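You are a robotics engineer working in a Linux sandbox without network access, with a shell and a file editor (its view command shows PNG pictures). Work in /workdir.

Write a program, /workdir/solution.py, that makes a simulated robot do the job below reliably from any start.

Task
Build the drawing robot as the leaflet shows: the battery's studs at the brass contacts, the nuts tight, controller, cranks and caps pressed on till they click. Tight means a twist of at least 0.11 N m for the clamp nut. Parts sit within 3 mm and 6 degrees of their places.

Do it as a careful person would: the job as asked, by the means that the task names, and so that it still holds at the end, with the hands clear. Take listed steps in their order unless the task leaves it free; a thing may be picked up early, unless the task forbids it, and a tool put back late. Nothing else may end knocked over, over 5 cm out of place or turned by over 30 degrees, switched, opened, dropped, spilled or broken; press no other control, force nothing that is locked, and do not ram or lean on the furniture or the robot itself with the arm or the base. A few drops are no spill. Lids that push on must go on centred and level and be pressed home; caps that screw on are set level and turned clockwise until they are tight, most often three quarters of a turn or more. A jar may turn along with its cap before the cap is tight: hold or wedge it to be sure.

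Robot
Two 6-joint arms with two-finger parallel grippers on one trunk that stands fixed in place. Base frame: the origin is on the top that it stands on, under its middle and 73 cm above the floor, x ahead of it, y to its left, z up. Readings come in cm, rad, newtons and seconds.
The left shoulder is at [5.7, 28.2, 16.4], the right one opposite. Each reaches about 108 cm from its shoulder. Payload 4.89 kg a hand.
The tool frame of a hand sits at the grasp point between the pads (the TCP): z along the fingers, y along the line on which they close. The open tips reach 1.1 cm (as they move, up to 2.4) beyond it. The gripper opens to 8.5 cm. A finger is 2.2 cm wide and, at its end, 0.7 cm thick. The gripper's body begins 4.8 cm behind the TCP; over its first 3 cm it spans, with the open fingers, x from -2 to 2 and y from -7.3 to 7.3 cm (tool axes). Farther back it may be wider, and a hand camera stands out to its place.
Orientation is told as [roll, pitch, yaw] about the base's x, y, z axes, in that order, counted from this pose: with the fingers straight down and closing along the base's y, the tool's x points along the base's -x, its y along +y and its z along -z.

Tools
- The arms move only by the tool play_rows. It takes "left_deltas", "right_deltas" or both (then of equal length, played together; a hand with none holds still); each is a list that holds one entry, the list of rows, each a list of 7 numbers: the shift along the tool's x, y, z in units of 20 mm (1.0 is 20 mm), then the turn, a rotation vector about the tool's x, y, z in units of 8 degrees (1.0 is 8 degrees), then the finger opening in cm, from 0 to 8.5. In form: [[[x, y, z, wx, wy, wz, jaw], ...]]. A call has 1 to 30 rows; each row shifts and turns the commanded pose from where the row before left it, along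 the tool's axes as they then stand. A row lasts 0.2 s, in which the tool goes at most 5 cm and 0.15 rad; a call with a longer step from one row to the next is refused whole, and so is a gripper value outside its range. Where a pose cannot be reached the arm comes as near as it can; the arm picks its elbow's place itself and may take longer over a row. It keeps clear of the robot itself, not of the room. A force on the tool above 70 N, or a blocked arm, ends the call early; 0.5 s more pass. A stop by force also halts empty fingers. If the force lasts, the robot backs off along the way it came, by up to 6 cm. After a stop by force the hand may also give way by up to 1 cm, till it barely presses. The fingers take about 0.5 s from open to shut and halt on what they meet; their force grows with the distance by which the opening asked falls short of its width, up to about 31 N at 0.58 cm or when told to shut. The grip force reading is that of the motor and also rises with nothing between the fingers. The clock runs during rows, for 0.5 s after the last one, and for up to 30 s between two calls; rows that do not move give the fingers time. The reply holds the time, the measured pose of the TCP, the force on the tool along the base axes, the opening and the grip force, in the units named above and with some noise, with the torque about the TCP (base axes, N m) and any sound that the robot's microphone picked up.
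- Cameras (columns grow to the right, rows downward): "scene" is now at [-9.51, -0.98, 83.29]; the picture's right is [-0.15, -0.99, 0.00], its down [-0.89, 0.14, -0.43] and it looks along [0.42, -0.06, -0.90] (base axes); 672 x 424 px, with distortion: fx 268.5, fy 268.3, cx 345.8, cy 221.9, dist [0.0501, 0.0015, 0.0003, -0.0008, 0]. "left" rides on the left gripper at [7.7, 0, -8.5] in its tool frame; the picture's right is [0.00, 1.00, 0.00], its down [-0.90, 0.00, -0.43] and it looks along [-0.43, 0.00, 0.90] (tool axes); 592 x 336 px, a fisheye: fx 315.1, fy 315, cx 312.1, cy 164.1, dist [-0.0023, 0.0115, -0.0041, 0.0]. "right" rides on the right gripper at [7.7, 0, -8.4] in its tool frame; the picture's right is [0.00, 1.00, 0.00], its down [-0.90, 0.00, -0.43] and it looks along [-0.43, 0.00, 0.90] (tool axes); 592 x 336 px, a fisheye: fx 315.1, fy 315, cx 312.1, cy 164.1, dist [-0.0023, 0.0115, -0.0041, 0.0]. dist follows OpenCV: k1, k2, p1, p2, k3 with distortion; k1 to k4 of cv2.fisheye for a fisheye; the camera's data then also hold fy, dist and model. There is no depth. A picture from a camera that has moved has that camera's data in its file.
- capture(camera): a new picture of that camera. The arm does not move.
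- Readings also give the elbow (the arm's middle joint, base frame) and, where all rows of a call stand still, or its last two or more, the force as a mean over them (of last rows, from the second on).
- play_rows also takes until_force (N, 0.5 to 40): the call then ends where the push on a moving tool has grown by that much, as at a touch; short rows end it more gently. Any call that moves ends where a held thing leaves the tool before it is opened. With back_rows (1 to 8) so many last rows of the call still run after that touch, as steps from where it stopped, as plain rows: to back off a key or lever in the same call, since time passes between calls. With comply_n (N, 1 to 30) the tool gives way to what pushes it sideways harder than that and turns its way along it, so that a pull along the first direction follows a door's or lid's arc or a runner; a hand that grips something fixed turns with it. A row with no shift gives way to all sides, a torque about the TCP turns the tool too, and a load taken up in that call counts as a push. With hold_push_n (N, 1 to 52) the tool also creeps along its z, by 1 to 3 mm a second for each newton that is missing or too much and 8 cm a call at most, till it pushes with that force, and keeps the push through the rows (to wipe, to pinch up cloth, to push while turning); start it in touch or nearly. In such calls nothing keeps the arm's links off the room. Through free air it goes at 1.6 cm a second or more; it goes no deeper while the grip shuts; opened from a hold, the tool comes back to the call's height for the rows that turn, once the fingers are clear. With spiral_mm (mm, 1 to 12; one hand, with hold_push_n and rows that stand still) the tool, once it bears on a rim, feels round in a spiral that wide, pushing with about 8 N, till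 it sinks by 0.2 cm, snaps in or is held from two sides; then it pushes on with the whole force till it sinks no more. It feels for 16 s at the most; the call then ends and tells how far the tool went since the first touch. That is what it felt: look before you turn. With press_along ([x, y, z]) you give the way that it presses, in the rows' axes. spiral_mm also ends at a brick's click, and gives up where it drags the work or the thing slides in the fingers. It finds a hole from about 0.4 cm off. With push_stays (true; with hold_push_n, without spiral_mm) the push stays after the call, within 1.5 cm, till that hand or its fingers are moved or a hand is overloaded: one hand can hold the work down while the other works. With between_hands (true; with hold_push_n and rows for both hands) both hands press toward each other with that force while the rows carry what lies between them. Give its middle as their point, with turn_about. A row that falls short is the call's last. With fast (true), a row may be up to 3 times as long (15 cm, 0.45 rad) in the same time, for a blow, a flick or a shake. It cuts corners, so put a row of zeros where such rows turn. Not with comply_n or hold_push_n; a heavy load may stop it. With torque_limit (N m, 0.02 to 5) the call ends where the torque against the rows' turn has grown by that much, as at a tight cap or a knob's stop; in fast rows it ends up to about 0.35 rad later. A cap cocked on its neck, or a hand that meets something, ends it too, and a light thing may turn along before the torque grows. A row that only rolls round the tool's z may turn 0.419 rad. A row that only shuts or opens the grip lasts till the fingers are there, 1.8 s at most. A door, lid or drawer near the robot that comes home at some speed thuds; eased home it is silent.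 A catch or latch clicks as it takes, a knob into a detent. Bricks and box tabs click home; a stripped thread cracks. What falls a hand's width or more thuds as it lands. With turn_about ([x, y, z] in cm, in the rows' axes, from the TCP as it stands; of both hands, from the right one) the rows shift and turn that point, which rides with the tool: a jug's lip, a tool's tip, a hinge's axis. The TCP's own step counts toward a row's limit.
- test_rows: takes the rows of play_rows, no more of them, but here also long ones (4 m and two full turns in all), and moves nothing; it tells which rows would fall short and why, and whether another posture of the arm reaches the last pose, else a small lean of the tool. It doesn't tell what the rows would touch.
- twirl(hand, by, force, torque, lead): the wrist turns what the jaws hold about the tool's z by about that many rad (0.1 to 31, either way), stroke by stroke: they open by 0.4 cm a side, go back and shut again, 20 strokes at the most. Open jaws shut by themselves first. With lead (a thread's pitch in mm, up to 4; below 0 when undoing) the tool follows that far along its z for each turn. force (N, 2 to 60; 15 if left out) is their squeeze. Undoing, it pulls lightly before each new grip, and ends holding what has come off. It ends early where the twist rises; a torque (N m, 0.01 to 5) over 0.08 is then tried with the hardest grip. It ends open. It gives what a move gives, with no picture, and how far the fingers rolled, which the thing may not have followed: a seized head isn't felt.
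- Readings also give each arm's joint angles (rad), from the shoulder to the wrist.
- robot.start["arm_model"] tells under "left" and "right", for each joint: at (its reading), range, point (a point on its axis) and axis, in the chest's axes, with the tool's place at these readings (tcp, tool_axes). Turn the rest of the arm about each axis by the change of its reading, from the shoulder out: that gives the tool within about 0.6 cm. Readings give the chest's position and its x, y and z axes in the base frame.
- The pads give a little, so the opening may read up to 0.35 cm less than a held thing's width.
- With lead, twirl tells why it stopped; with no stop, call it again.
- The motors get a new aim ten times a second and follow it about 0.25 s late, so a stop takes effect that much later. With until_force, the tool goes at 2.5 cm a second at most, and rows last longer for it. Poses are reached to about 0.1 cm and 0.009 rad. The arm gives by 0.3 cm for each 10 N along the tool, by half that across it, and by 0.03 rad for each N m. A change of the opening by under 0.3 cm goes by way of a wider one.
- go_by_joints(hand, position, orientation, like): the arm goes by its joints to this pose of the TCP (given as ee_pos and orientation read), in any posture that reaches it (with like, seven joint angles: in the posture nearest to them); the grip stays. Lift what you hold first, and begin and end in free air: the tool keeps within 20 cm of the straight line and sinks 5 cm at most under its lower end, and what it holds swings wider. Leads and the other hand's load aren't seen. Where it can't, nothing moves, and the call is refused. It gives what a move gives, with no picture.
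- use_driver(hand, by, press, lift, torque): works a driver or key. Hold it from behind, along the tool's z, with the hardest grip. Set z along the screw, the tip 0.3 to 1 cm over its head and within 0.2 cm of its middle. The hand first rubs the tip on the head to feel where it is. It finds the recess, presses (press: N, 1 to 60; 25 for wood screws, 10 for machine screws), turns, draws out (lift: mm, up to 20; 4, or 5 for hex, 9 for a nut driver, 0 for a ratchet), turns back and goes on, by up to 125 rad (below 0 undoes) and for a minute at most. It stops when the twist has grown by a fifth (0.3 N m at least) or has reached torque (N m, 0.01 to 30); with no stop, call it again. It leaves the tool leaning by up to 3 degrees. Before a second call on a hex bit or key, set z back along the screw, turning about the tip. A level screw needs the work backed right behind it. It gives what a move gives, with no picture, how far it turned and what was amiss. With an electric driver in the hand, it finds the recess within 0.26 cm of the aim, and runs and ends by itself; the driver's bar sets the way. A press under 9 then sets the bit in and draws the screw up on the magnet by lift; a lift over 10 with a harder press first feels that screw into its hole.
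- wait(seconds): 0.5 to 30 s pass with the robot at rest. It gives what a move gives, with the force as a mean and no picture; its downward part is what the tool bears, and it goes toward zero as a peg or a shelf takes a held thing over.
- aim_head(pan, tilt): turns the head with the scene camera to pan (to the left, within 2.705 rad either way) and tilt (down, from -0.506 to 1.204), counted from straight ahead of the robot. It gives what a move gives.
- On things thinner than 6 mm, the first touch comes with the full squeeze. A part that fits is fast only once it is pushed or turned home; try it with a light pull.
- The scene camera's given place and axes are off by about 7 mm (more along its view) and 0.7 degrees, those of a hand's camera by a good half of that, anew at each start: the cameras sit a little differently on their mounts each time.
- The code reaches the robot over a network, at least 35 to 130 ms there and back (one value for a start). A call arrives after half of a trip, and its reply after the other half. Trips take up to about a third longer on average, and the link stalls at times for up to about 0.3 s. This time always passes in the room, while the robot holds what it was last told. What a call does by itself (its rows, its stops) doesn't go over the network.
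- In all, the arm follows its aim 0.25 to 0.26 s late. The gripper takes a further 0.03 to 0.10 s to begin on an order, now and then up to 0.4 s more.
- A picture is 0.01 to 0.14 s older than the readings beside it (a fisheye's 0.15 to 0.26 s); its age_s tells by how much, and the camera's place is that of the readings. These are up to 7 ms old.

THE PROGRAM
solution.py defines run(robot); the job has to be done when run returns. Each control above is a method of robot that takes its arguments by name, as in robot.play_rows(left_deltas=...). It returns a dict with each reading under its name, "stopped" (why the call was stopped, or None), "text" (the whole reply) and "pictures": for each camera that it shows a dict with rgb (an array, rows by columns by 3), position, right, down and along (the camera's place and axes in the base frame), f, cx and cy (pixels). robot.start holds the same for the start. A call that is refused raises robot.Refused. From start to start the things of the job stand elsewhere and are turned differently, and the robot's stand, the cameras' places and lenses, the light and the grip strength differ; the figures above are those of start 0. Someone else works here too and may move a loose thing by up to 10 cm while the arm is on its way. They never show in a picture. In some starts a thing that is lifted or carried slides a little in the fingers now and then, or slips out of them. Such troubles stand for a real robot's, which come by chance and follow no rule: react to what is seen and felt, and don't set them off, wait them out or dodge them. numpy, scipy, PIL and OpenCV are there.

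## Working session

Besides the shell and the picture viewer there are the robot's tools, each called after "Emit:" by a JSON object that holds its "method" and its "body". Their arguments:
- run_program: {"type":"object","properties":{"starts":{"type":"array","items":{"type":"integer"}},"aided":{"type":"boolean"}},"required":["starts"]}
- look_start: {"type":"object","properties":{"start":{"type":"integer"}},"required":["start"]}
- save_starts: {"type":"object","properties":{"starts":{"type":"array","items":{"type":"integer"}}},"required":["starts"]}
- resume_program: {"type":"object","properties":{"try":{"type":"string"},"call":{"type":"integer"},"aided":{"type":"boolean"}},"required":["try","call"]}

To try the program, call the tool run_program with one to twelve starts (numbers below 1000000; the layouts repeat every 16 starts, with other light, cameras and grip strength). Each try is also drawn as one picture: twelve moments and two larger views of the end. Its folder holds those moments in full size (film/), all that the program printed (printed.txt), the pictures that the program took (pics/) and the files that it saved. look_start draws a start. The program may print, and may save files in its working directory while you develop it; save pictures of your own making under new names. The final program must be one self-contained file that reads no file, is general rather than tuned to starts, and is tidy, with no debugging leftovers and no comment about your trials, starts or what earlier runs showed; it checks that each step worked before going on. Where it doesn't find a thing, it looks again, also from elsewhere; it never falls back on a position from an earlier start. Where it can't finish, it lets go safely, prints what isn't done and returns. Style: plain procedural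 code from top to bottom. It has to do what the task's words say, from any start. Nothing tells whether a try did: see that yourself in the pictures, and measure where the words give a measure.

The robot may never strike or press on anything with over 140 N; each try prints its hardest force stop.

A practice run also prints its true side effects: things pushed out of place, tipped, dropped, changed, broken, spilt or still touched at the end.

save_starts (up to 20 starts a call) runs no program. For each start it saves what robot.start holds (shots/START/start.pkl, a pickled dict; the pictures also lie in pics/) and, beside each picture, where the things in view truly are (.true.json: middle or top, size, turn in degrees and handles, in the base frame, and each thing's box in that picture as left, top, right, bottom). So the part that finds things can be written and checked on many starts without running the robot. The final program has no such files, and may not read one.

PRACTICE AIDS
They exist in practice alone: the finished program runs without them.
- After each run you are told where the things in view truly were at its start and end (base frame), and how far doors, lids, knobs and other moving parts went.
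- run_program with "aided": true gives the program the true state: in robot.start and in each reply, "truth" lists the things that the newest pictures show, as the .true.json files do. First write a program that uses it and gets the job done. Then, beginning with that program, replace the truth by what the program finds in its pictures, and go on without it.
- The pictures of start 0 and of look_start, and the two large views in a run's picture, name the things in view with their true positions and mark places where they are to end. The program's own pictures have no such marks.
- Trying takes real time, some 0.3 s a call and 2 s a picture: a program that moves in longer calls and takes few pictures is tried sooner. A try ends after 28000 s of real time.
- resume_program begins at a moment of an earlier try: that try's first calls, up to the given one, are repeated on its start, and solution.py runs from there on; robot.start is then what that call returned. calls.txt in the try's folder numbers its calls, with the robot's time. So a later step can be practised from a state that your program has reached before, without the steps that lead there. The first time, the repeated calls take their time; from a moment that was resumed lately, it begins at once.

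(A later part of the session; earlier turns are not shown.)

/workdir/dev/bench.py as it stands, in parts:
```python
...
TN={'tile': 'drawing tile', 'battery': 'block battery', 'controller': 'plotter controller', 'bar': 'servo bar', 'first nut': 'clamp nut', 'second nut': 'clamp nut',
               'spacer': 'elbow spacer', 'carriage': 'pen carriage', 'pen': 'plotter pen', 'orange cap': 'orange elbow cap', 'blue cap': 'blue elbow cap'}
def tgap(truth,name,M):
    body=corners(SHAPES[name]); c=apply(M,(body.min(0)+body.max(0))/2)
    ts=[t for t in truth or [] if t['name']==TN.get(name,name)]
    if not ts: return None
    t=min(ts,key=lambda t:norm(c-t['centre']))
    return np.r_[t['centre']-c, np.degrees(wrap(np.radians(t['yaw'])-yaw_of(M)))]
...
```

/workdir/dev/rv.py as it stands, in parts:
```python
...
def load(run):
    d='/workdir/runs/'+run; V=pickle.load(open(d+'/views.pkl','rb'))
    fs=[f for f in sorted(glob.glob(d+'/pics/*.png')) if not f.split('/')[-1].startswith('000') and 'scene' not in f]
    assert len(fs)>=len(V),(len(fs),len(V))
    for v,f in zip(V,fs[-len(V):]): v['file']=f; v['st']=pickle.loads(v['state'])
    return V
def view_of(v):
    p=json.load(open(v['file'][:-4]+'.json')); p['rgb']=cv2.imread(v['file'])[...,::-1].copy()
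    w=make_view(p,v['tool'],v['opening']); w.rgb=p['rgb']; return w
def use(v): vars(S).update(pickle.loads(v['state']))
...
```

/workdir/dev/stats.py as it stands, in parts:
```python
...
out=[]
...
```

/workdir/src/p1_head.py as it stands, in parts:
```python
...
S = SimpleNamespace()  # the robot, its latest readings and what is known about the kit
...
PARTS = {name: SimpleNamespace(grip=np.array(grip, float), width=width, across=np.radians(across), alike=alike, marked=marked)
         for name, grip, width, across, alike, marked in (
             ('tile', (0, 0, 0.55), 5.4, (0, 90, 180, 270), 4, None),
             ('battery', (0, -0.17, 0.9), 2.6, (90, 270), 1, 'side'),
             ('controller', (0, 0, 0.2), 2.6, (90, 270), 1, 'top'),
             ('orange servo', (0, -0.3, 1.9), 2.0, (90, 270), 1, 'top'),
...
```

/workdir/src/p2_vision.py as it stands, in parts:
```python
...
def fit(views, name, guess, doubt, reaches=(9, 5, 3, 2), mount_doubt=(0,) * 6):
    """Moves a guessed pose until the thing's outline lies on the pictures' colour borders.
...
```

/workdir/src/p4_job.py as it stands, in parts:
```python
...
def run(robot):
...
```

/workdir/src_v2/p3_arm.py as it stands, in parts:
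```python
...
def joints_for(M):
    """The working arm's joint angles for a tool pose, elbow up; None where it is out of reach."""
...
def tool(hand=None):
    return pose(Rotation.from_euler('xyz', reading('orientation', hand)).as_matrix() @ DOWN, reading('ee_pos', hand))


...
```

```bash
cd /workdir/dev; cat > t49.py <<'EOF'
from rv import *
from bench import TN,tgap
import multiprocessing as mp
cv2.setNumThreads(1)
SETS=[None,(0.3,0.3,0.01),(0.1,0.1,0.2),(0.05,0.05,0.05),(0.025,0.025,0.04),(0.015,0.015,0.03)]
def job(run):
    V=load(run); out=[]; prev=None
    for v in V:
        n=v['st']['held']
        if not n: prev=None; continue
        use(v); w=view_of(v)
        if prev!=n: Gs=[S.grip]*len(SETS); k=0
        prev=n; k+=1
        if k>2: continue
        es=[]
        for i,sg in enumerate(SETS):
            P=w.tool@Gs[i]
            if sg:
                M,s=fit([w],n,P,(*sg,0.002,0.002,0.02*(PARTS[n].alike>0)))
                if s>0.4: P=M; Gs=Gs[:i]+[inv(w.tool)@M]+Gs[i+1:]
            g=tgap(v['truth'],n,P)
            if g is not None: es.append(w.tool[:3,:3].T@g[:3])
        if es and norm(es[0])<1.2 and not (run.endswith('14') and n=='tile'): out.append((n,k,np.array(es),run,v['call']))
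    return out
if __name__=='__main__':
    runs=sorted(os.path.basename(d) for d in glob.glob('/workdir/runs/01[56]_*'))
    with mp.Pool(2) as p: R=sum(p.map(job,runs,1),[])
    pickle.dump(R,open('t49.pkl','wb'))
    print(SETS)
    for n in PARTS:
        E=np.array([r[2] for r in R if r[0]==n and r[1]==2])
        if len(E): print('%-12s'%n[:12],' | '.join('x%+.2f %.2f z%+.2f %.2f'%(E[:,i,0].mean(),E[:,i,0].std(),E[:,i,2].mean(),E[:,i,2].std()) for i in range(len(SETS))))
EOF
python3 t49.py
```

```text
[None, (0.3, 0.3, 0.01), (0.1, 0.1, 0.2), (0.05, 0.05, 0.05), (0.025, 0.025, 0.04), (0.015, 0.015, 0.03)]
tile         x+0.02 0.05 z-0.02 0.03 | x+0.08 0.15 z-0.03 0.03 | x+0.11 0.20 z-0.07 0.15 | x+0.05 0.06 z-0.02 0.07 | x+0.04 0.04 z-0.02 0.07 | x+0.03 0.04 z-0.04 0.04
battery      x+0.04 0.08 z-0.05 0.08 | x+0.10 0.07 z-0.05 0.08 | x+0.06 0.05 z+0.00 0.10 | x+0.08 0.06 z-0.01 0.08 | x+0.07 0.07 z-0.01 0.09 | x+0.06 0.07 z-0.01 0.09
controller   x+0.01 0.05 z+0.00 0.03 | x+0.04 0.04 z-0.00 0.03 | x+0.04 0.04 z-0.01 0.03 | x+0.04 0.04 z-0.01 0.03 | x+0.04 0.04 z+0.00 0.03 | x+0.03 0.04 z+0.01 0.03
orange servo x+0.03 0.07 z-0.03 0.04 | x+0.12 0.05 z-0.03 0.04 | x+0.20 0.05 z-0.17 0.07 | x+0.12 0.05 z-0.04 0.05 | x+0.07 0.05 z+0.00 0.06 | x+0.05 0.07 z-0.00 0.05
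blue servo   x+0.02 0.06 z-0.03 0.03 | x+0.11 0.06 z-0.03 0.03 | x+0.16 0.07 z-0.13 0.10 | x+0.10 0.05 z-0.03 0.06 | x+0.07 0.05 z+0.03 0.04 | x+0.05 0.06 z+0.03 0.04
bar          x-0.00 0.07 z-0.04 0.04 | x+0.00 0.06 z-0.03 0.04 | x-0.00 0.06 z+0.15 0.06 | x+0.00 0.06 z+0.05 0.03 | x-0.00 0.06 z+0.02 0.04 | x+0.00 0.06 z-0.00 0.04
first nut    x+0.07 0.08 z-0.09 0.06 | x+0.17 0.06 z-0.09 0.06 | x+0.15 0.08 z-0.10 0.07 | x+0.11 0.08 z-0.07 0.06 | x+0.08 0.08 z-0.07 0.06 | x+0.07 0.08 z-0.08 0.06
second nut   x+0.04 0.07 z-0.08 0.06 | x+0.16 0.05 z-0.08 0.06 | x+0.13 0.06 z-0.07 0.06 | x+0.09 0.06 z-0.05 0.05 | x+0.06 0.07 z-0.05 0.05 | x+0.04 0.07 z-0.07 0.06
orange crank x+0.10 0.16 z-0.01 0.03 | x+0.10 0.16 z-0.01 0.03 | x+0.06 0.16 z+0.05 0.04 | x+0.08 0.16 z+0.02 0.03 | x+0.09 0.16 z+0.00 0.03 | x+0.10 0.16 z-0.00 0.03
blue crank   x-0.12 0.13 z-0.02 0.04 | x-0.10 0.16 z-0.01 0.04 | x-0.14 0.15 z+0.07 0.03 | x-0.12 0.15 z+0.04 0.03 | x-0.12 0.14 z+0.03 0.03 | x-0.11 0.13 z+0.01 0.04
spacer       x+0.01 0.07 z-0.15 0.12 | x+0.15 0.13 z-0.15 0.12 | x+0.05 0.06 z-0.03 0.05 | x+0.08 0.08 z-0.09 0.11 | x+0.04 0.08 z-0.10 0.14 | x+0.02 0.07 z-0.11 0.14
carriage     x+0.07 0.06 z+0.03 0.03 | x+0.01 0.06 z+0.03 0.03 | x+0.02 0.05 z+0.02 0.05 | x+0.04 0.05 z+0.01 0.04 | x+0.05 0.06 z+0.01 0.04 | x+0.06 0.06 z+0.01 0.03
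blue link    x-0.00 0.04 z-0.03 0.03 | x+0.02 0.04 z-0.02 0.03 | x+0.00 0.03 z+0.03 0.04 | x+0.01 0.04 z+0.00 0.03 | x+0.01 0.03 z-0.01 0.03 | x+0.01 0.03 z-0.01 0.03
orange link  x+0.03 0.05 z+0.01 0.08 | x+0.01 0.06 z+0.02 0.07 | x+0.00 0.05 z+0.05 0.04 | x+0.01 0.05 z+0.04 0.05 | x+0.01 0.05 z+0.04 0.05 | x+0.02 0.05 z+0.03 0.06
pen          x+0.06 0.05 z-0.01 0.03 | x+0.10 0.05 z-0.01 0.04 | x+0.09 0.05 z-0.01 0.06 | x+0.09 0.05 z+0.00 0.04 | x+0.08 0.05 z+0.01 0.03 | x+0.06 0.05 z+0.00 0.03
blue cap     x-0.01 0.05 z-0.11 0.05 | x+0.11 0.06 z-0.11 0.05 | x+0.03 0.05 z-0.02 0.04 | x+0.06 0.05 z-0.06 0.04 | x+0.02 0.05 z-0.06 0.06 | x+0.00 0.05 z-0.08 0.06
```

```bash
cd /workdir/dev; sed -i 's/^SETS=.*/SETS=[None,(0.01,0.02,0.05),(0.01,0.02,0.15),(0.02,0.02,0.1),(0.02,0.02,0.2)]/' t49.py; python3 t49.py; python3 - <<'EOF'
import pickle,numpy as np
np.set_printoptions(precision=2,suppress=True,linewidth=200)
for r in pickle.load(open('/workdir/dev/t49.pkl','rb')):
    if r[1]==2 and np.abs(r[2][:,2]).max()>0.26: print(r[0],r[3],r[4],r[2][:,0],r[2][:,2])
EOF
```

```text
[None, (0.01, 0.02, 0.05), (0.01, 0.02, 0.15), (0.02, 0.02, 0.1), (0.02, 0.02, 0.2)]
tile         x+0.02 0.05 z-0.02 0.03 | x+0.04 0.05 z-0.01 0.08 | x+0.04 0.05 z+0.01 0.10 | x+0.04 0.03 z-0.00 0.10 | x+0.03 0.03 z-0.00 0.10
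battery      x+0.04 0.08 z-0.05 0.08 | x+0.06 0.07 z+0.01 0.09 | x+0.05 0.08 z+0.02 0.11 | x+0.05 0.08 z+0.02 0.10 | x+0.05 0.08 z+0.03 0.11
controller   x+0.01 0.05 z+0.00 0.03 | x+0.03 0.04 z+0.01 0.03 | x+0.03 0.04 z+0.01 0.04 | x+0.03 0.04 z+0.01 0.04 | x+0.03 0.04 z+0.01 0.04
orange servo x+0.03 0.07 z-0.03 0.04 | x+0.06 0.06 z+0.02 0.07 | x+0.05 0.07 z+0.06 0.11 | x+0.05 0.07 z+0.05 0.11 | x+0.05 0.07 z+0.06 0.11
blue servo   x+0.02 0.06 z-0.03 0.03 | x+0.05 0.06 z+0.06 0.06 | x+0.04 0.06 z+0.09 0.07 | x+0.04 0.06 z+0.08 0.07 | x+0.03 0.06 z+0.09 0.07
bar          x-0.00 0.07 z-0.04 0.04 | x-0.00 0.07 z+0.04 0.04 | x-0.01 0.07 z+0.12 0.06 | x-0.01 0.06 z+0.10 0.05 | x-0.01 0.07 z+0.13 0.05
first nut    x+0.07 0.08 z-0.09 0.06 | x+0.07 0.08 z-0.07 0.05 | x+0.07 0.08 z-0.03 0.07 | x+0.07 0.08 z-0.03 0.07 | x+0.07 0.08 z-0.03 0.07
second nut   x+0.04 0.07 z-0.08 0.06 | x+0.04 0.07 z-0.03 0.05 | x+0.04 0.07 z+0.02 0.05 | x+0.04 0.07 z+0.01 0.05 | x+0.04 0.07 z+0.02 0.05
orange crank x+0.10 0.16 z-0.01 0.03 | x+0.10 0.16 z+0.01 0.03 | x+0.10 0.16 z+0.01 0.04 | x+0.09 0.16 z+0.02 0.04 | x+0.09 0.17 z+0.02 0.04
blue crank   x-0.12 0.13 z-0.02 0.04 | x-0.12 0.13 z+0.04 0.03 | x-0.12 0.13 z+0.05 0.04 | x-0.12 0.14 z+0.05 0.03 | x-0.13 0.13 z+0.06 0.03
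spacer       x+0.01 0.07 z-0.15 0.12 | x+0.02 0.07 z-0.07 0.14 | x+0.01 0.07 z+0.02 0.07 | x+0.02 0.07 z+0.02 0.06 | x+0.01 0.07 z+0.02 0.07
carriage     x+0.07 0.06 z+0.03 0.03 | x+0.07 0.06 z-0.01 0.05 | x+0.07 0.06 z-0.01 0.06 | x+0.06 0.06 z-0.01 0.06 | x+0.07 0.06 z-0.01 0.06
blue link    x-0.00 0.04 z-0.03 0.03 | x+0.01 0.03 z-0.01 0.05 | x+0.01 0.03 z-0.01 0.07 | x+0.01 0.03 z+0.01 0.04 | x+0.01 0.03 z+0.02 0.04
orange link  x+0.03 0.05 z+0.01 0.08 | x+0.02 0.05 z+0.03 0.05 | x+0.02 0.05 z+0.03 0.05 | x+0.01 0.04 z+0.04 0.05 | x+0.01 0.04 z+0.05 0.05
pen          x+0.06 0.05 z-0.01 0.03 | x+0.07 0.06 z+0.02 0.04 | x+0.06 0.06 z+0.04 0.05 | x+0.06 0.06 z+0.03 0.04 | x+0.06 0.06 z+0.03 0.05
blue cap     x-0.01 0.05 z-0.11 0.05 | x+0.00 0.05 z-0.03 0.06 | x-0.00 0.05 z+0.02 0.06 | x+0.00 0.05 z+0.01 0.05 | x-0.00 0.05 z+0.02 0.05
orange servo 015_start2 107 [-0.13 -0.09 -0.12 -0.11 -0.13] [0.01 0.14 0.25 0.24 0.26]
orange servo 015_start7 104 [0.02 0.07 0.03 0.04 0.03] [0.02 0.14 0.28 0.27 0.29]
battery 016_start11 94 [-0.09 -0.09 -0.09 -0.09 -0.09] [0.24 0.26 0.25 0.25 0.23]
spacer 016_start15 218 [0.06 0.06 0.06 0.08 0.06] [-0.38 -0.38  0.01 -0.02  0.  ]
battery 016_start17 65 [-0.02  0.03 -0.    0.01 -0.01] [-0.03  0.12  0.27  0.23  0.28]
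spacer 016_start5 243 [-0.08 -0.08 -0.07 -0.05 -0.07] [-0.51 -0.51  0.08  0.05  0.08]
tile 016_start8 50 [0.05 0.09 0.06 0.06 0.05] [0.02 0.23 0.29 0.28 0.3 ]
```

```bash
cd /workdir; grep -h TEST runs/01[5678]*/log.txt | sed 's/^.*TEST//; s/\[.*//; s/[0-9]\+\.[0-9]\+/N/g; s/[0-9]\+/N/g' | sort | uniq -c | sort -rn | head; cd dev; cat > t50.py <<'EOF'
from rv import *
import re
F=[]
for f in glob.glob('/workdir/runs/01[5678]*/log.txt'):
    for l in open(f):
        if 'TEST' in l and l.rstrip().endswith(']'):
            F.append([float(x) for x in l[l.rindex('[')+1:l.rindex(']')].split()])
F=np.array(F); print(len(F)); F=F[np.argsort(F[:,2])]; print(F[::len(F)//22].round(2))
G=[]
for run in sorted(os.path.basename(d) for d in glob.glob('/workdir/runs/01[56]_*')):
    for v in load(run):
        use(v); q=joints_for(v['tool'])
        if q is not None: G.append(q)
G=np.array(G); G=G[np.argsort(-G[:,2])]; print('reached'); print(G[:120:10].round(2)); print(S.limits.T)
EOF
python3 t50.py
```

```text
    216   row N (row N: the arm would meet the robot's body; short by N cm an 
     63  right hand would fall short: row N (row N: the arm would meet the robot's body; short by N cm and N rad; no clear posture reaches the last pose from here; it does with the tool turned by 
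     28   row N (row N: the arm would meet the robot's body; short by N cm and  
      6  row N (row N: the arm would meet the robot's body; short by N cm and 
      5  left hand would fall short: row N (row N: the arm would meet the robot's body; short by N cm and N rad; no clear posture reaches the last pose from here; it does with the tool turned by 
      4  row N (row N: the arm would meet the robot's body; short by N cm and N 
      2  row N, N (row N: the arm would meet the robot's body; short by N cm an 
      1   row N, N, N, N, N, N, N (row N: the arm would meet the robot's body;  
      1   row N, N, N, N (row N: the arm would meet the robot's body; short by N. 
      1   row N, N (row N: the arm would meet the robot's body; short by N c 
259
[[-0.17 -0.89  2.35  1.16  1.23  0.83]
 [ 0.07 -0.91  2.71  1.8   1.57 -1.5 ]
 [ 1.18 -0.48  2.78  2.23  1.76 -1.17]
 [ 1.17 -0.48  2.79  2.23  1.76  1.96]
 [ 0.26 -0.64  2.79  2.04  1.63  2.62]
 [-0.03 -0.53  2.79  2.18  1.66 -0.81]
 [ 0.8  -0.47  2.79  2.32  1.57  2.63]
 [ 0.8  -0.47  2.79  2.32  1.57 -2.6 ]
 [ 0.27 -0.64  2.79  2.05  1.63  2.6 ]
 [ 0.79 -0.46  2.79  2.33  1.57 -1.3 ]
 [ 0.79 -0.46  2.79  2.33  1.57 -0.52]
 [ 0.79 -0.47  2.79  2.33  1.57 -2.09]
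 [ 0.79 -0.47  2.79  2.33  1.57  1.83]
 [ 0.79 -0.47  2.79  2.33  1.57  2.36]
 [ 0.79 -0.47  2.79  2.33  1.57 -0.52]
 [ 0.79 -0.47  2.79  2.33  1.57  1.84]
 [ 0.79 -0.47  2.79  2.33  1.57  0.53]
 [ 0.79 -0.47  2.79  2.33  1.57 -0.52]
 [ 0.79 -0.47  2.79  2.33  1.57  2.88]
 [ 0.8  -0.48  2.79  2.32  1.57 -2.08]
 [ 0.79 -0.48  2.79  2.32  1.57 -2.35]
 [ 0.79 -0.48  2.79  2.32  1.57 -0.25]
 [ 0.79 -0.47  2.79  2.33  1.57 -1.57]
 [ 0.79 -0.47  2.79  2.33  1.57 -0.52]]
reached
[[ 0.98 -0.37  2.74  2.35  1.69 -1.37]
 [ 0.32 -0.51  2.73  2.03  1.66  2.68]
 [ 0.93 -0.36  2.73  2.32  1.68  1.99]
 [ 0.55 -0.3   2.72  2.41  1.57  1.33]
 [ 0.89 -0.35  2.7   2.26  1.65  2.46]
 [ 0.8  -0.23  2.67  2.44  1.57 -2.35]
 [ 0.16 -0.19  2.65  2.46  1.57 -0.63]
 [ 0.34 -0.16  2.63  2.47  1.57  1.13]
 [ 0.68 -0.14  2.62  2.48  1.57 -0.55]
 [ 1.27 -0.58  2.59  1.87  1.85 -1.06]
 [ 1.3  -0.57  2.59  1.85  1.85 -1.03]
 [ 0.05 -0.6   2.58  1.82  1.71 -0.72]]
[[-2.967 -1.658  0.035 -1.152 -2.967 -3.054]
 [ 2.967  1.955  2.862  4.765  2.967  3.054]]
```

```bash
cd /workdir/src && wc -l *.py && cat p1_head.py
```

```text
   13 build.py
   18 exp1.py
   20 exp2.py
   42 exp3.py
  204 p1_head.py
  428 p2_vision.py
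  235 p3_arm.py
  501 p4_job.py
   57 p5_dev.py
 1518 total
"""Builds the drawing robot from its kit with one arm, guided by the hand camera and by touch.

Lengths are in cm and poses are 4x4 matrices in the robot's base frame. A step that cannot be
finished raises RuntimeError, which run() turns into a safe stop and a report.
"""
from itertools import islice
from types import SimpleNamespace

import cv2
import numpy as np
from numpy.linalg import inv, norm
from scipy.optimize import minimize
from scipy.spatial.transform import Rotation

S = SimpleNamespace()  # the robot, its latest readings and what is known about the kit


# ---------------------------------------------------------------- geometry

UP = np.array([0.0, 0.0, 1.0])
DOWN = np.diag([-1.0, 1.0, -1.0])


def rx(a):
    return np.array([[1, 0, 0], [0, np.cos(a), -np.sin(a)], [0, np.sin(a), np.cos(a)]])


def ry(a):
    return np.array([[np.cos(a), 0, np.sin(a)], [0, 1, 0], [-np.sin(a), 0, np.cos(a)]])


def rz(a):
    return np.array([[np.cos(a), -np.sin(a), 0], [np.sin(a), np.cos(a), 0], [0, 0, 1]])


def wrap(a):
    return (a + np.pi) % (2 * np.pi) - np.pi


def pose(R=np.eye(3), p=(0, 0, 0)):
    M = np.eye(4)
    M[:3, :3], M[:3, 3] = R, p
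    return M


def flat(x, y, z, yaw=0.0):
    return pose(rz(yaw), (x, y, z))


def small_move(v):
    return pose(Rotation.from_rotvec(v[3:]).as_matrix(), v[:3])


def shifted(M, d):
    return pose(M[:3, :3], M[:3, 3] + d)


def apply(M, X):
    return np.asarray(X, float) @ M[:3, :3].T + M[:3, 3]


def rotvec(R):
    return Rotation.from_matrix(R).as_rotvec()


def yaw_of(M):
    return np.arctan2(M[1, 0], M[0, 0])


def gap(A, B):
    return norm(A[:2, 3] - B[:2, 3])


# ---------------------------------------------------------------- the kit's shapes

# OTHER is any colour not named here. Borders with METAL or FINGER are too unsteady to measure by.
OTHER, MAT, WOOD, BLACK, BLUE, ORANGE, RED, YELLOW, PURPLE, GREEN, WHITE, METAL, FINGER, BRIGHT = range(14)
HUES = {  # hue, its tolerance, least and most saturation
    MAT: (140, 30, 0.13, 0.41), WOOD: (36, 22, 0.2, 0.5), BLUE: (222, 22, 0.35, 2), ORANGE: (28, 12, 0.47, 2),
    RED: (1, 14, 0.42, 2), YELLOW: (54, 14, 0.42, 2), PURPLE: (270, 26, 0.22, 2), GREEN: (132, 22, 0.43, 2),
}
MAT_RGB = np.array([0.425, 0.55, 0.467])
MAT_HALF = np.array([38.0, 15.0])
MAT_TOP = 0.9
PLATE_TOP = 1.78
CRANK = 5.5
LINK = 11.5


def box(colour, x, y, z0, z1, a, b, hole=(0, 0)):
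    return [colour, 0, x, y, z0, z1, a, b, *hole]


def rod(colour, x, y, z0, z1, r, hole=0):
    return [colour, 1, x, y, z0, z1, r, r, hole, hole]


def servo_shape(c):
    return [box(c, 0, 0, 0.6, 3.56, 0.96, 1.97), box(BLACK, 0, 0, 0, 0.6, 0.96, 1.97),
            box(c, 0, 0, 2.76, 2.93, 0.94, 2.64), rod(c, 0, -1, 3.56, 3.95, 0.85),
            box(METAL, 0, 0, 0.7, 2.3, 0.97, 1.4), rod(METAL, 0, -1, 3.95, 4.8, 0.33)]


def crank_shape(c, pin):
    return [box(c, 0, 0, 0, 1, 0.85, 0.85), box(c, CRANK / 2, 0, 0.05, 0.94, CRANK / 2, 0.675),
            rod(c, CRANK, 0, 0.05, 0.94, 0.88), rod(METAL, CRANK, 0, 0.94, pin, 0.26)]


def link_shape(c):
    return [rod(c, 0, 0, 0, 0.99, 0.9, 0.32), rod(c, LINK, 0, 0, 0.99, 1.35, 0.85),
            box(c, 5.5, 0, 0.06, 0.88, 4.9, 0.585)]


def cap_shape(c):
    return [rod(c, 0, 0, 0, 1.11, 0.795), rod(c, 0, 0, 1.11, 1.3, 0.5)]


def finger_reach(opening):
    return 2.42 - 5.7 * (1 - np.sqrt(1 - ((opening / 2 - 0.6) / 5.7) ** 2))


def gripper_shape(opening):
    y, tip = opening / 2, finger_reach(opening)
    return ([box(FINGER, 0, s * (y + 0.45), tip - 4.2, tip + 0.1, 1.25, 0.55) for s in (-1, 1)]
            + [box(FINGER, 0, s * (y + 1.1), -8, tip - 2.6, 1.4, 1.15) for s in (-1, 1)]
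            + [box(FINGER, 0, s * (y / 2 + 3), -8, tip - 4.6, 2, 2.4) for s in (-1, 1)]
            + [box(FINGER, 0, 0, -8, -4.6, 2.2, 4)])


# Each thing is a list of solids; the first one has its main colour. The base's origin is on top of its plate.
SHAPES = {
    'base': [box(WOOD, 0, 0, MAT_TOP - PLATE_TOP, 0, 9.44, 9.44), box(BLACK, 0, -5.59, 0, 0.42, 3.03, 3.03, (2.75, 2.75)),
             box(BLACK, 6.6, -5.19, 0, 0.72, 1.64, 2.78, (1.355, 2.505)), box(BLACK, -6.6, -5.19, 0, 0.58, 0.5, 1.3),
             box(BLUE, -3, 6.01, 0, 1.2, 1.345, 2.345, (1.06, 2.06)), box(ORANGE, 3, 6.01, 0, 1.2, 1.345, 2.345, (1.06, 2.06)),
             box(METAL, 6.6, -2.65, 0, 1.45, 1.1, 0.15)]
            + [rod(METAL, x, 7.25, z0, z1, r) for x in (-6.1, 6.1) for z0, z1, r in ((0, 3.55, 0.66), (3.55, 5.32, 0.26))]
            + [box(METAL, x, y, -0.88, -0.05, 1.4, 1.4) for x in (-9, 9) for y in (-9, 9)],
    'mat': [box(MAT, 0, 0, -MAT_TOP, 0, *MAT_HALF)],
    'tile': [box(WHITE, 0, 0, 0, 1.18, 2.65, 2.65)],
    'battery': [box(GREEN, 0, -0.17, 0, 1.6, 1.25, 2.2), box(METAL, 0, 2.23, 0.45, 1.25, 1.0, 0.2)],
    'controller': [box(PURPLE, 0, 0, 1.1, 1.17, 1.3, 2.3), box(BLACK, 0, 0, 0, 1.1, 1.3, 2.3),
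                   box(METAL, 0, 0.4, 1.17, 1.4, 0.6, 0.6), box(METAL, 0, -1.8, 1.17, 1.7, 0.55, 0.45)],
    'orange servo': servo_shape(ORANGE), 'blue servo': servo_shape(BLUE),
    'bar': [box(BLACK, 0, 0, 0, 0.99, 7.1, 0.885)],
    'first nut': [rod(RED, 0, 0, 0, 1.37, 1.1)], 'second nut': [rod(RED, 0, 0, 0, 1.37, 1.1)],
    'orange crank': crank_shape(ORANGE, 3.9), 'blue crank': crank_shape(BLUE, 2.9),
    'spacer': [rod(YELLOW, 0, 0, 0, 1, 0.9, 0.32)],
    'carriage': [rod(WHITE, 0, 0, 0, 0.42, 1.69, 0.53), rod(WHITE, 0, 0, 0.42, 3.8, 1.25, 0.53),
                 rod(WHITE, 0, 0, 3.8, 5.72, 0.8, 0.53), rod(WHITE, 0, 0, 5.72, 5.97, 0.68, 0.53)],
    'blue link': link_shape(BLUE), 'orange link': link_shape(ORANGE),
    'pen': [rod(PURPLE, 0, 0, 1, 8.6, 0.5), rod(WHITE, 0, 0, 8.6, 9.4, 0.5), rod(METAL, 0, 0, 0, 1, 0.3)],
    'pen stand': [rod(OTHER, 0, 0, 0, 3, 1.3, 0.55)],
    'orange cap': cap_shape(ORANGE), 'blue cap': cap_shape(BLUE),
}

# grip: the point between the finger tips; across: the turns of the tool that close it on flat sides (none for a
# round part); alike: how many turns leave the part the same; marked: where its last solid, which tells its ends apart, sits.
PARTS = {name: SimpleNamespace(grip=np.array(grip, float), width=width, across=np.radians(across), alike=alike, marked=marked)
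         for name, grip, width, across, alike, marked in (
             ('tile', (0, 0, 0.55), 5.4, (0, 90, 180, 270), 4, None),
             ('battery', (0, -0.17, 0.9), 2.6, (90, 270), 1, 'side'),
             ('controller', (0, 0, 0.2), 2.6, (90, 270), 1, 'top'),
             ('orange servo', (0, -0.3, 1.9), 2.0, (90, 270), 1, 'top'),
             ('blue servo', (0, -0.3, 1.9), 2.0, (90, 270), 1, 'top'),
             ('bar', (0, 0, 0.15), 1.8, (0, 180), 2, None),
             ('first nut', (0, 0, 0.35), 2.3, (), 0, 'below'),
             ('second nut', (0, 0, 0.35), 2.3, (), 0, 'below'),
             ('orange crank', (2.15, 0, 0.15), 1.4, (0, 180), 1, 'side'),
             ('blue crank', (2.15, 0, 0.15), 1.4, (0, 180), 1, 'side'),
             ('spacer', (0, 0, 0.2), 1.8, (), 0, None),
             ('carriage', (0, 0, 1.8), 2.5, (), 0, None),
             ('blue link', (6.2, 0, 0.12), 1.2, (0, 180), 1, None),
             ('orange link', (6.2, 0, 0.12), 1.2, (0, 180), 1, None),
             ('pen', (0, 0, 6.4), 1.0, (), 0, None),
             ('orange cap', (0, 0, 0.33), 1.6, (), 0, 'below'),
             ('blue cap', (0, 0, 0.33), 1.6, (), 0, 'below'))}
REVERSIBLE = ('tile', 'battery', 'bar', 'spacer', 'blue link', 'orange link')  # the same either way up


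def shape_of(name, M):
    """A thing's solids at pose M: a pen that stands upright on the mat is in its stand."""
    in_stand = name == 'pen' and M[2, 2] > 0.95 and M[2, 3] < MAT_TOP + 0.5
    return SHAPES[name] + SHAPES['pen stand'] * bool(in_stand)


def corners(solids):
    return np.array([(x + i * a, y + j * b, z) for _, _, x, y, z0, z1, a, b, _, _ in solids
                     for i in (-1, 1) for j in (-1, 1) for z in (z0, z1)])


def middle_of(name):
    body = corners([solid for solid in SHAPES[name] if solid[0] != METAL])
    return (body.min(0) + body.max(0)) / 2


def distance_to(solids, M, points):
    """How far each point is from a thing, counting the space under the thing as part of it."""
    X, s = apply(inv(M), points)[:, None], np.array(solids, float)
    out = np.abs(X[..., :2] - s[:, 2:4])
    aside = np.where(s[:, 1] > 0, norm(out, axis=2) - s[:, 6], norm(np.maximum(out - s[:, 6:8], 0), axis=2))
    above = X[..., 2] - s[:, 5]
    return np.where(aside > 0, np.hypot(aside, np.maximum(above, 0)), above).min(1)
```

```bash
cd /workdir/src && cat p3_arm.py
```

```text
# ---------------------------------------------------------------- the arms

JOINTS = [0, 1, 3, 4, 5, 6]  # the readings hold a seventh joint that does not move
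FLANGE = np.array([[-1.0, 0, 0], [0, 0, 1], [0, 1, 0]])
FOLDED = np.array([0.02, -0.68, 2.42, 2.5, 2.7, 0.0])  # the idle arm, with its hand drawn back from the mat
CAMERA = pose(np.array([[0, 1, 0], [-0.9033, 0, -0.429], [-0.429, 0, 0.9033]]).T, (7.7, 0, -8.5))
CARRY = 8.0  # the lowest height at which anything travels over the kit


def mirror(hand):
    """The left arm is the mirror image of the right one."""
    return np.diag([1.0, -1.0 if hand == 'left' else 1.0, 1.0, 1.0])


def arm_at(hand, q):
    """The corners of the arm from its foot to its wrist, and the tool's pose."""
    turret = rz(q[0])
    upper = turret @ ry(q[1])
    fore = upper @ ry(q[2])
    wrist = fore @ ry(-q[3])
    R = wrist @ rx(-q[4]) @ ry(q[5]) @ FLANGE
    side = turret[:, 1]
    points = np.cumsum([S.foot, 13.8 * side, 42.5 * upper[:, 2], -13.1 * side, 39.2 * fore[:, 2], 12.7 * side, 10 * wrist[:, 0]], axis=0)
    return apply(mirror(hand), points), mirror(hand) @ pose(R, points[-1] + 24.2 * R[:, 2]) @ mirror(hand)


def joints_for(M):
    """The working arm's joint angles for a tool pose, elbow up; None where it is out of reach."""
    M = mirror(S.hand) @ M @ mirror(S.hand)
    c = M[:3, 3] - 24.2 * M[:3, 2] - S.foot
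    if norm(c[:2]) < 14:
        return None
    q0 = wrap(np.arctan2(c[1], c[0]) - np.arcsin(13.4 / norm(c[:2])))
    c, R = rz(-q0) @ c, rz(-q0) @ M[:3, :3] @ FLANGE.T
    q4, pitch = np.arccos(np.clip(R[1, 1], -1, 1)), np.arctan2(-R[0, 1], -R[2, 1])
    roll = (ry(pitch) @ rx(-q4)).T @ R
    w = c - 10 * ry(pitch)[:, 0]
    bend = (w[0] ** 2 + w[2] ** 2 - 42.5 ** 2 - 39.2 ** 2) / (2 * 42.5 * 39.2)
    if abs(bend) > 1:
        return None
    q2 = np.arccos(bend)
    q1 = wrap(np.arctan2(w[0], w[2]) - np.arctan2(39.2 * np.sin(q2), 42.5 + 39.2 * bend))
    middle = S.limits[3].mean()
    q = np.array([q0, q1, q2, middle + wrap(q1 + q2 - pitch - middle), q4, np.arctan2(roll[0, 2], roll[0, 0])])
    inside = (q > S.limits[:, 0] + 0.06).all() and (q < S.limits[:, 1] - 0.06).all()
    return q if inside and q2 > 0.25 and 0.4 < q4 < 2.7 else None


def arm_balls(hand, q):
    """Balls (x, y, z, radius) around an arm: 11 for its foot and upper arm first, 13 for its wrist and hand last."""
    (foot, shoulder, elbow, bend, wrist0, wrist1, wrist2), M = arm_at(hand, q)
    side, out, z = (shoulder - foot) / 13.8, (wrist2 - wrist1) / 10, M[:3, 2]
    eye = apply(M, (7.7, 0, -9.5))
    runs = [(foot, shoulder + 2 * side, 6.2, 3), (shoulder, elbow, 5.2, 8), (elbow + 2 * side, bend, 6, 3), (bend, wrist0, 4.2, 9),
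            (wrist0 - side, wrist1, 4.3, 3), (wrist1 - out, wrist2, 4.3, 3), (wrist2 - 2 * z, wrist2 + 15 * z, 4.3, 5),
            (eye, eye, 3, 1), (apply(M, (0, -5, -4)), apply(M, (0, 5, -4)), 2.5, 3), (M[:3, 3], M[:3, 3], 3, 1)]
    return np.vstack([np.c_[np.linspace(a, b, n), np.full(n, r)] for a, b, r, n in runs])


def apart(A, B):
    return (norm(A[:, None, :3] - B[:, :3], axis=2) - A[:, None, 3] - B[:, 3]).min()


def reachable(M):
    """Joint angles for a pose that keeps the arm off the robot and off the leaflet and shelf behind the mat, or None."""
    q = joints_for(M)
    if q is None:
        return None
    balls = arm_balls(S.hand, q)
    _, back, height = apply(inv(S.world['mat']), balls[:, :3]).T
    if (back + balls[:, 3] > np.minimum(16 + 0.5 * height, 38)).any():
        return None
    return q if apart(balls, S.rest_of_robot) > 2.5 and apart(balls[:11], balls[-13:]) > 1 else None


def hand_points(opening):
    """Points on the underside of the fingers, the gripper and its camera."""
    y, tip = opening / 2, finger_reach(opening)
    section = [(1.1, y, tip), (1.1, y + 0.7, tip), (1.1, y + 1.0, tip - 1.5), (1.2, y + 1.4, tip - 3), (1.8, y + 2.6, tip - 4.6),
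               (2, y / 2 + 5.2, -4.8), (2, 2, -4.8), (4, 3, -7.8)]
    return np.array([(i * x, j * y, z) for x, y, z in section for i in (-1, -0.5, 0, 0.5, 1) for j in (-1, 1)]
                    + [(x, y, -6) for x in (5.5, 7.7, 9.9) for y in (-2.4, 0, 2.4)])


def room(points, but=()):
    """The least distance from the points to the known things on the mat."""
    return min(distance_to(shape_of(name, M), M, points).min() for name, M in S.world.items() if name not in but)


def moving_points(opening):
    """Points on the hand and on what it holds, in the tool's frame."""
    held = [apply(S.grip, edge_points(SHAPES[S.held], UP + 30, 1.0)[0])] if S.held else []
    return np.vstack([hand_points(opening)] + held)


# ---------------------------------------------------------------- moving

def reading(key, hand=None):
    return S.reply[f'{hand or S.hand}_{key}']


def tool(hand=None):
    return pose(Rotation.from_euler('xyz', reading('orientation', hand)).as_matrix() @ DOWN, reading('ee_pos', hand))


def joints(hand=None):
    return np.array(reading('joint angles', hand))[JOINTS]


def rows_to(poses, hand=None):
    rows, now = [], tool(hand)
    for M in poses:
        step = inv(now) @ M
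        rows.append([float(v) for v in (*step[:3, 3] / 2, *rotvec(step[:3, :3]) / np.radians(8), S.jaw if hand is None else 8.5)])
        now = M
    return rows


def play(poses, hand=None, **options):
    """Moves the tool through the poses. Returns whether the robot stopped on the way."""
    rows = rows_to(poses, hand)
    for first in range(0, len(rows), 30):
        S.reply = S.robot.play_rows(**{f'{hand or S.hand}_deltas': [rows[first:first + 30]]}, **options)
        S.heard += S.reply['text']
        if S.reply['stopped']:
            return True
    return False


def line(A, B, long_way=False, step=4.5):
    """Poses along a straight line, turning about the vertical the short way or the long way round."""
    D = B[:3, :3] @ A[:3, :3].T
    quat = Rotation.from_matrix(D).as_quat()
    twist = wrap(2 * np.arctan2(quat[2], quat[3]))
    swing, shift = rotvec(rz(-twist) @ D), B[:3, 3] - A[:3, 3]
    twist -= np.sign(twist) * 2 * np.pi * long_way
    n = int(max(norm(shift) / step, np.hypot(twist, norm(swing)) / 0.14)) + 1
    return [pose(rz(twist * t) @ Rotation.from_rotvec(swing * t).as_matrix() @ A[:3, :3], A[:3, 3] + shift * t)
            for t in np.arange(1, n + 1) / n]


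def shift(d, **options):
    return play(line(tool(), shifted(tool(), d)), **options)


def set_jaw(opening):
    S.jaw = float(np.clip(opening, 0, 8.5))
    play([tool()])


def raised(M, opening, height=CARRY):
    """The pose straight above M at which the hand and its load are at least this high."""
    return shifted(M, UP * max(0, height - apply(M, moving_points(opening))[:, 2].min()))


def route(goal, opening):
    """Poses that take the hand up, across and down to a goal in free air, as low as is safe; None where there is no way."""
    start, points = tool(), moving_points(opening)
    over_base = shifted(pose(start[:3, :3], S.world['base'][:3, 3]), 22 * UP)
    for height in np.arange(CARRY, CARRY + 13, 1.5):
        A, B = raised(start, opening, height), raised(goal, opening, height)
        up, down = (line(start, A) if A[2, 3] > start[2, 3] + 0.1 else []), (line(B, goal) if B[2, 3] > goal[2, 3] + 0.1 else [])
        for via, long_way in ((None, False), (None, True), (over_base, False), (over_base, True)):
            across = line(A, B, long_way) if via is None else line(A, via) + line(via, B, long_way)
            qs = [joints()] + [reachable(M) for M in up + across + down]
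            if any(q is None for q in qs[2:]) or np.abs(np.diff([q for q in qs if q is not None], axis=0)).max(initial=0) > 0.8:
                continue
            swept = [apply(M, points) for P, Q in zip([A] + across, across) for M in line(P, Q, step=1.0)]
            if room(np.vstack(swept), [S.held]) > 0.7:
                return up + across + down
    return None


def can_follow(poses):
    """Asks the robot whether its arm could follow these poses."""
    rows = rows_to(poses[::-(len(poses) // 30 + 1)][::-1])
    text = S.robot.test_rows(**{f'{S.hand}_deltas': [rows]})['text']
    if 'short' in text: note('   TEST', text[28:100], joints_for(poses[-1]))  #D
    return 'short' not in text


def travel(goal, opening=None, then=()):
    """Goes to a pose in free air, if the poses that are to follow are in reach too. Returns whether it got there."""
    poses = route(goal, reading('opening') if opening is None else opening)
    if poses is None or not can_follow(poses + list(then)):
        return False
    S.jaw = S.jaw if opening is None else float(opening)
    play(poses + [goal])
    off = inv(goal) @ tool()
    return norm(off[:3, 3]) < 0.8 and norm(rotvec(off[:3, :3])) < 0.05


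def settle(goal, point, within):
    """Corrects the tool's pose until a point that rides with it is where the goal puts it."""
    for _ in range(6):
        off, turn = apply(goal, point) - apply(tool(), point), norm(rotvec(goal[:3, :3] @ tool()[:3, :3].T))
        if norm(off[:2]) < within and abs(off[2]) < 0.15 and turn < 0.009:
            break
        play(line(tool(), goal if turn > 0.007 else shifted(tool(), off)))


def lower(depth, force, step=0.5):
    """Goes straight down until the tool is pushed back with this force. Returns whether it was."""
    return play(line(tool(), shifted(tool(), -depth * UP), step=step), until_force=force)


def descend_to(M):
    """Goes across to the spot above a pose and down to it. Returns whether the way down was free."""
    above = shifted(M, UP * max(0, tool()[2, 3] - M[2, 3]))
    play(line(tool(), above) + line(above, M, step=0.5), until_force=4)
    return tool()[2, 3] < M[2, 3] + 0.25


def look():
    view = make_view(S.robot.capture(camera=S.hand)['pictures'][S.hand], tool(), max(0, reading('opening')))
    logview(view)  #D
    return view


def look_at(point, distance, slants=(90, 75, 60), bearings=range(0, 360, 30)):
    """Takes a picture of a point from the nearest side that the arm can reach; None where it reaches none."""
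    options = []
    for slant in np.radians(slants):
        for bearing in np.radians(bearings):
            R = rz(bearing) @ ry(slant - np.pi / 2) @ DOWN @ rz(np.pi / 2)
            goal = pose(R, point - distance * R[:, 2]) @ inv(CAMERA)
            q = reachable(goal)
            if q is not None and raised(goal, 8.5)[2, 3] == goal[2, 3]:
                options.append((np.abs(q - joints()).max() - 4 * slant, goal))
    for _, goal in sorted(options, key=lambda o: o[0])[:4]:
        if travel(goal, 8.5):
            return look()
    return None
```

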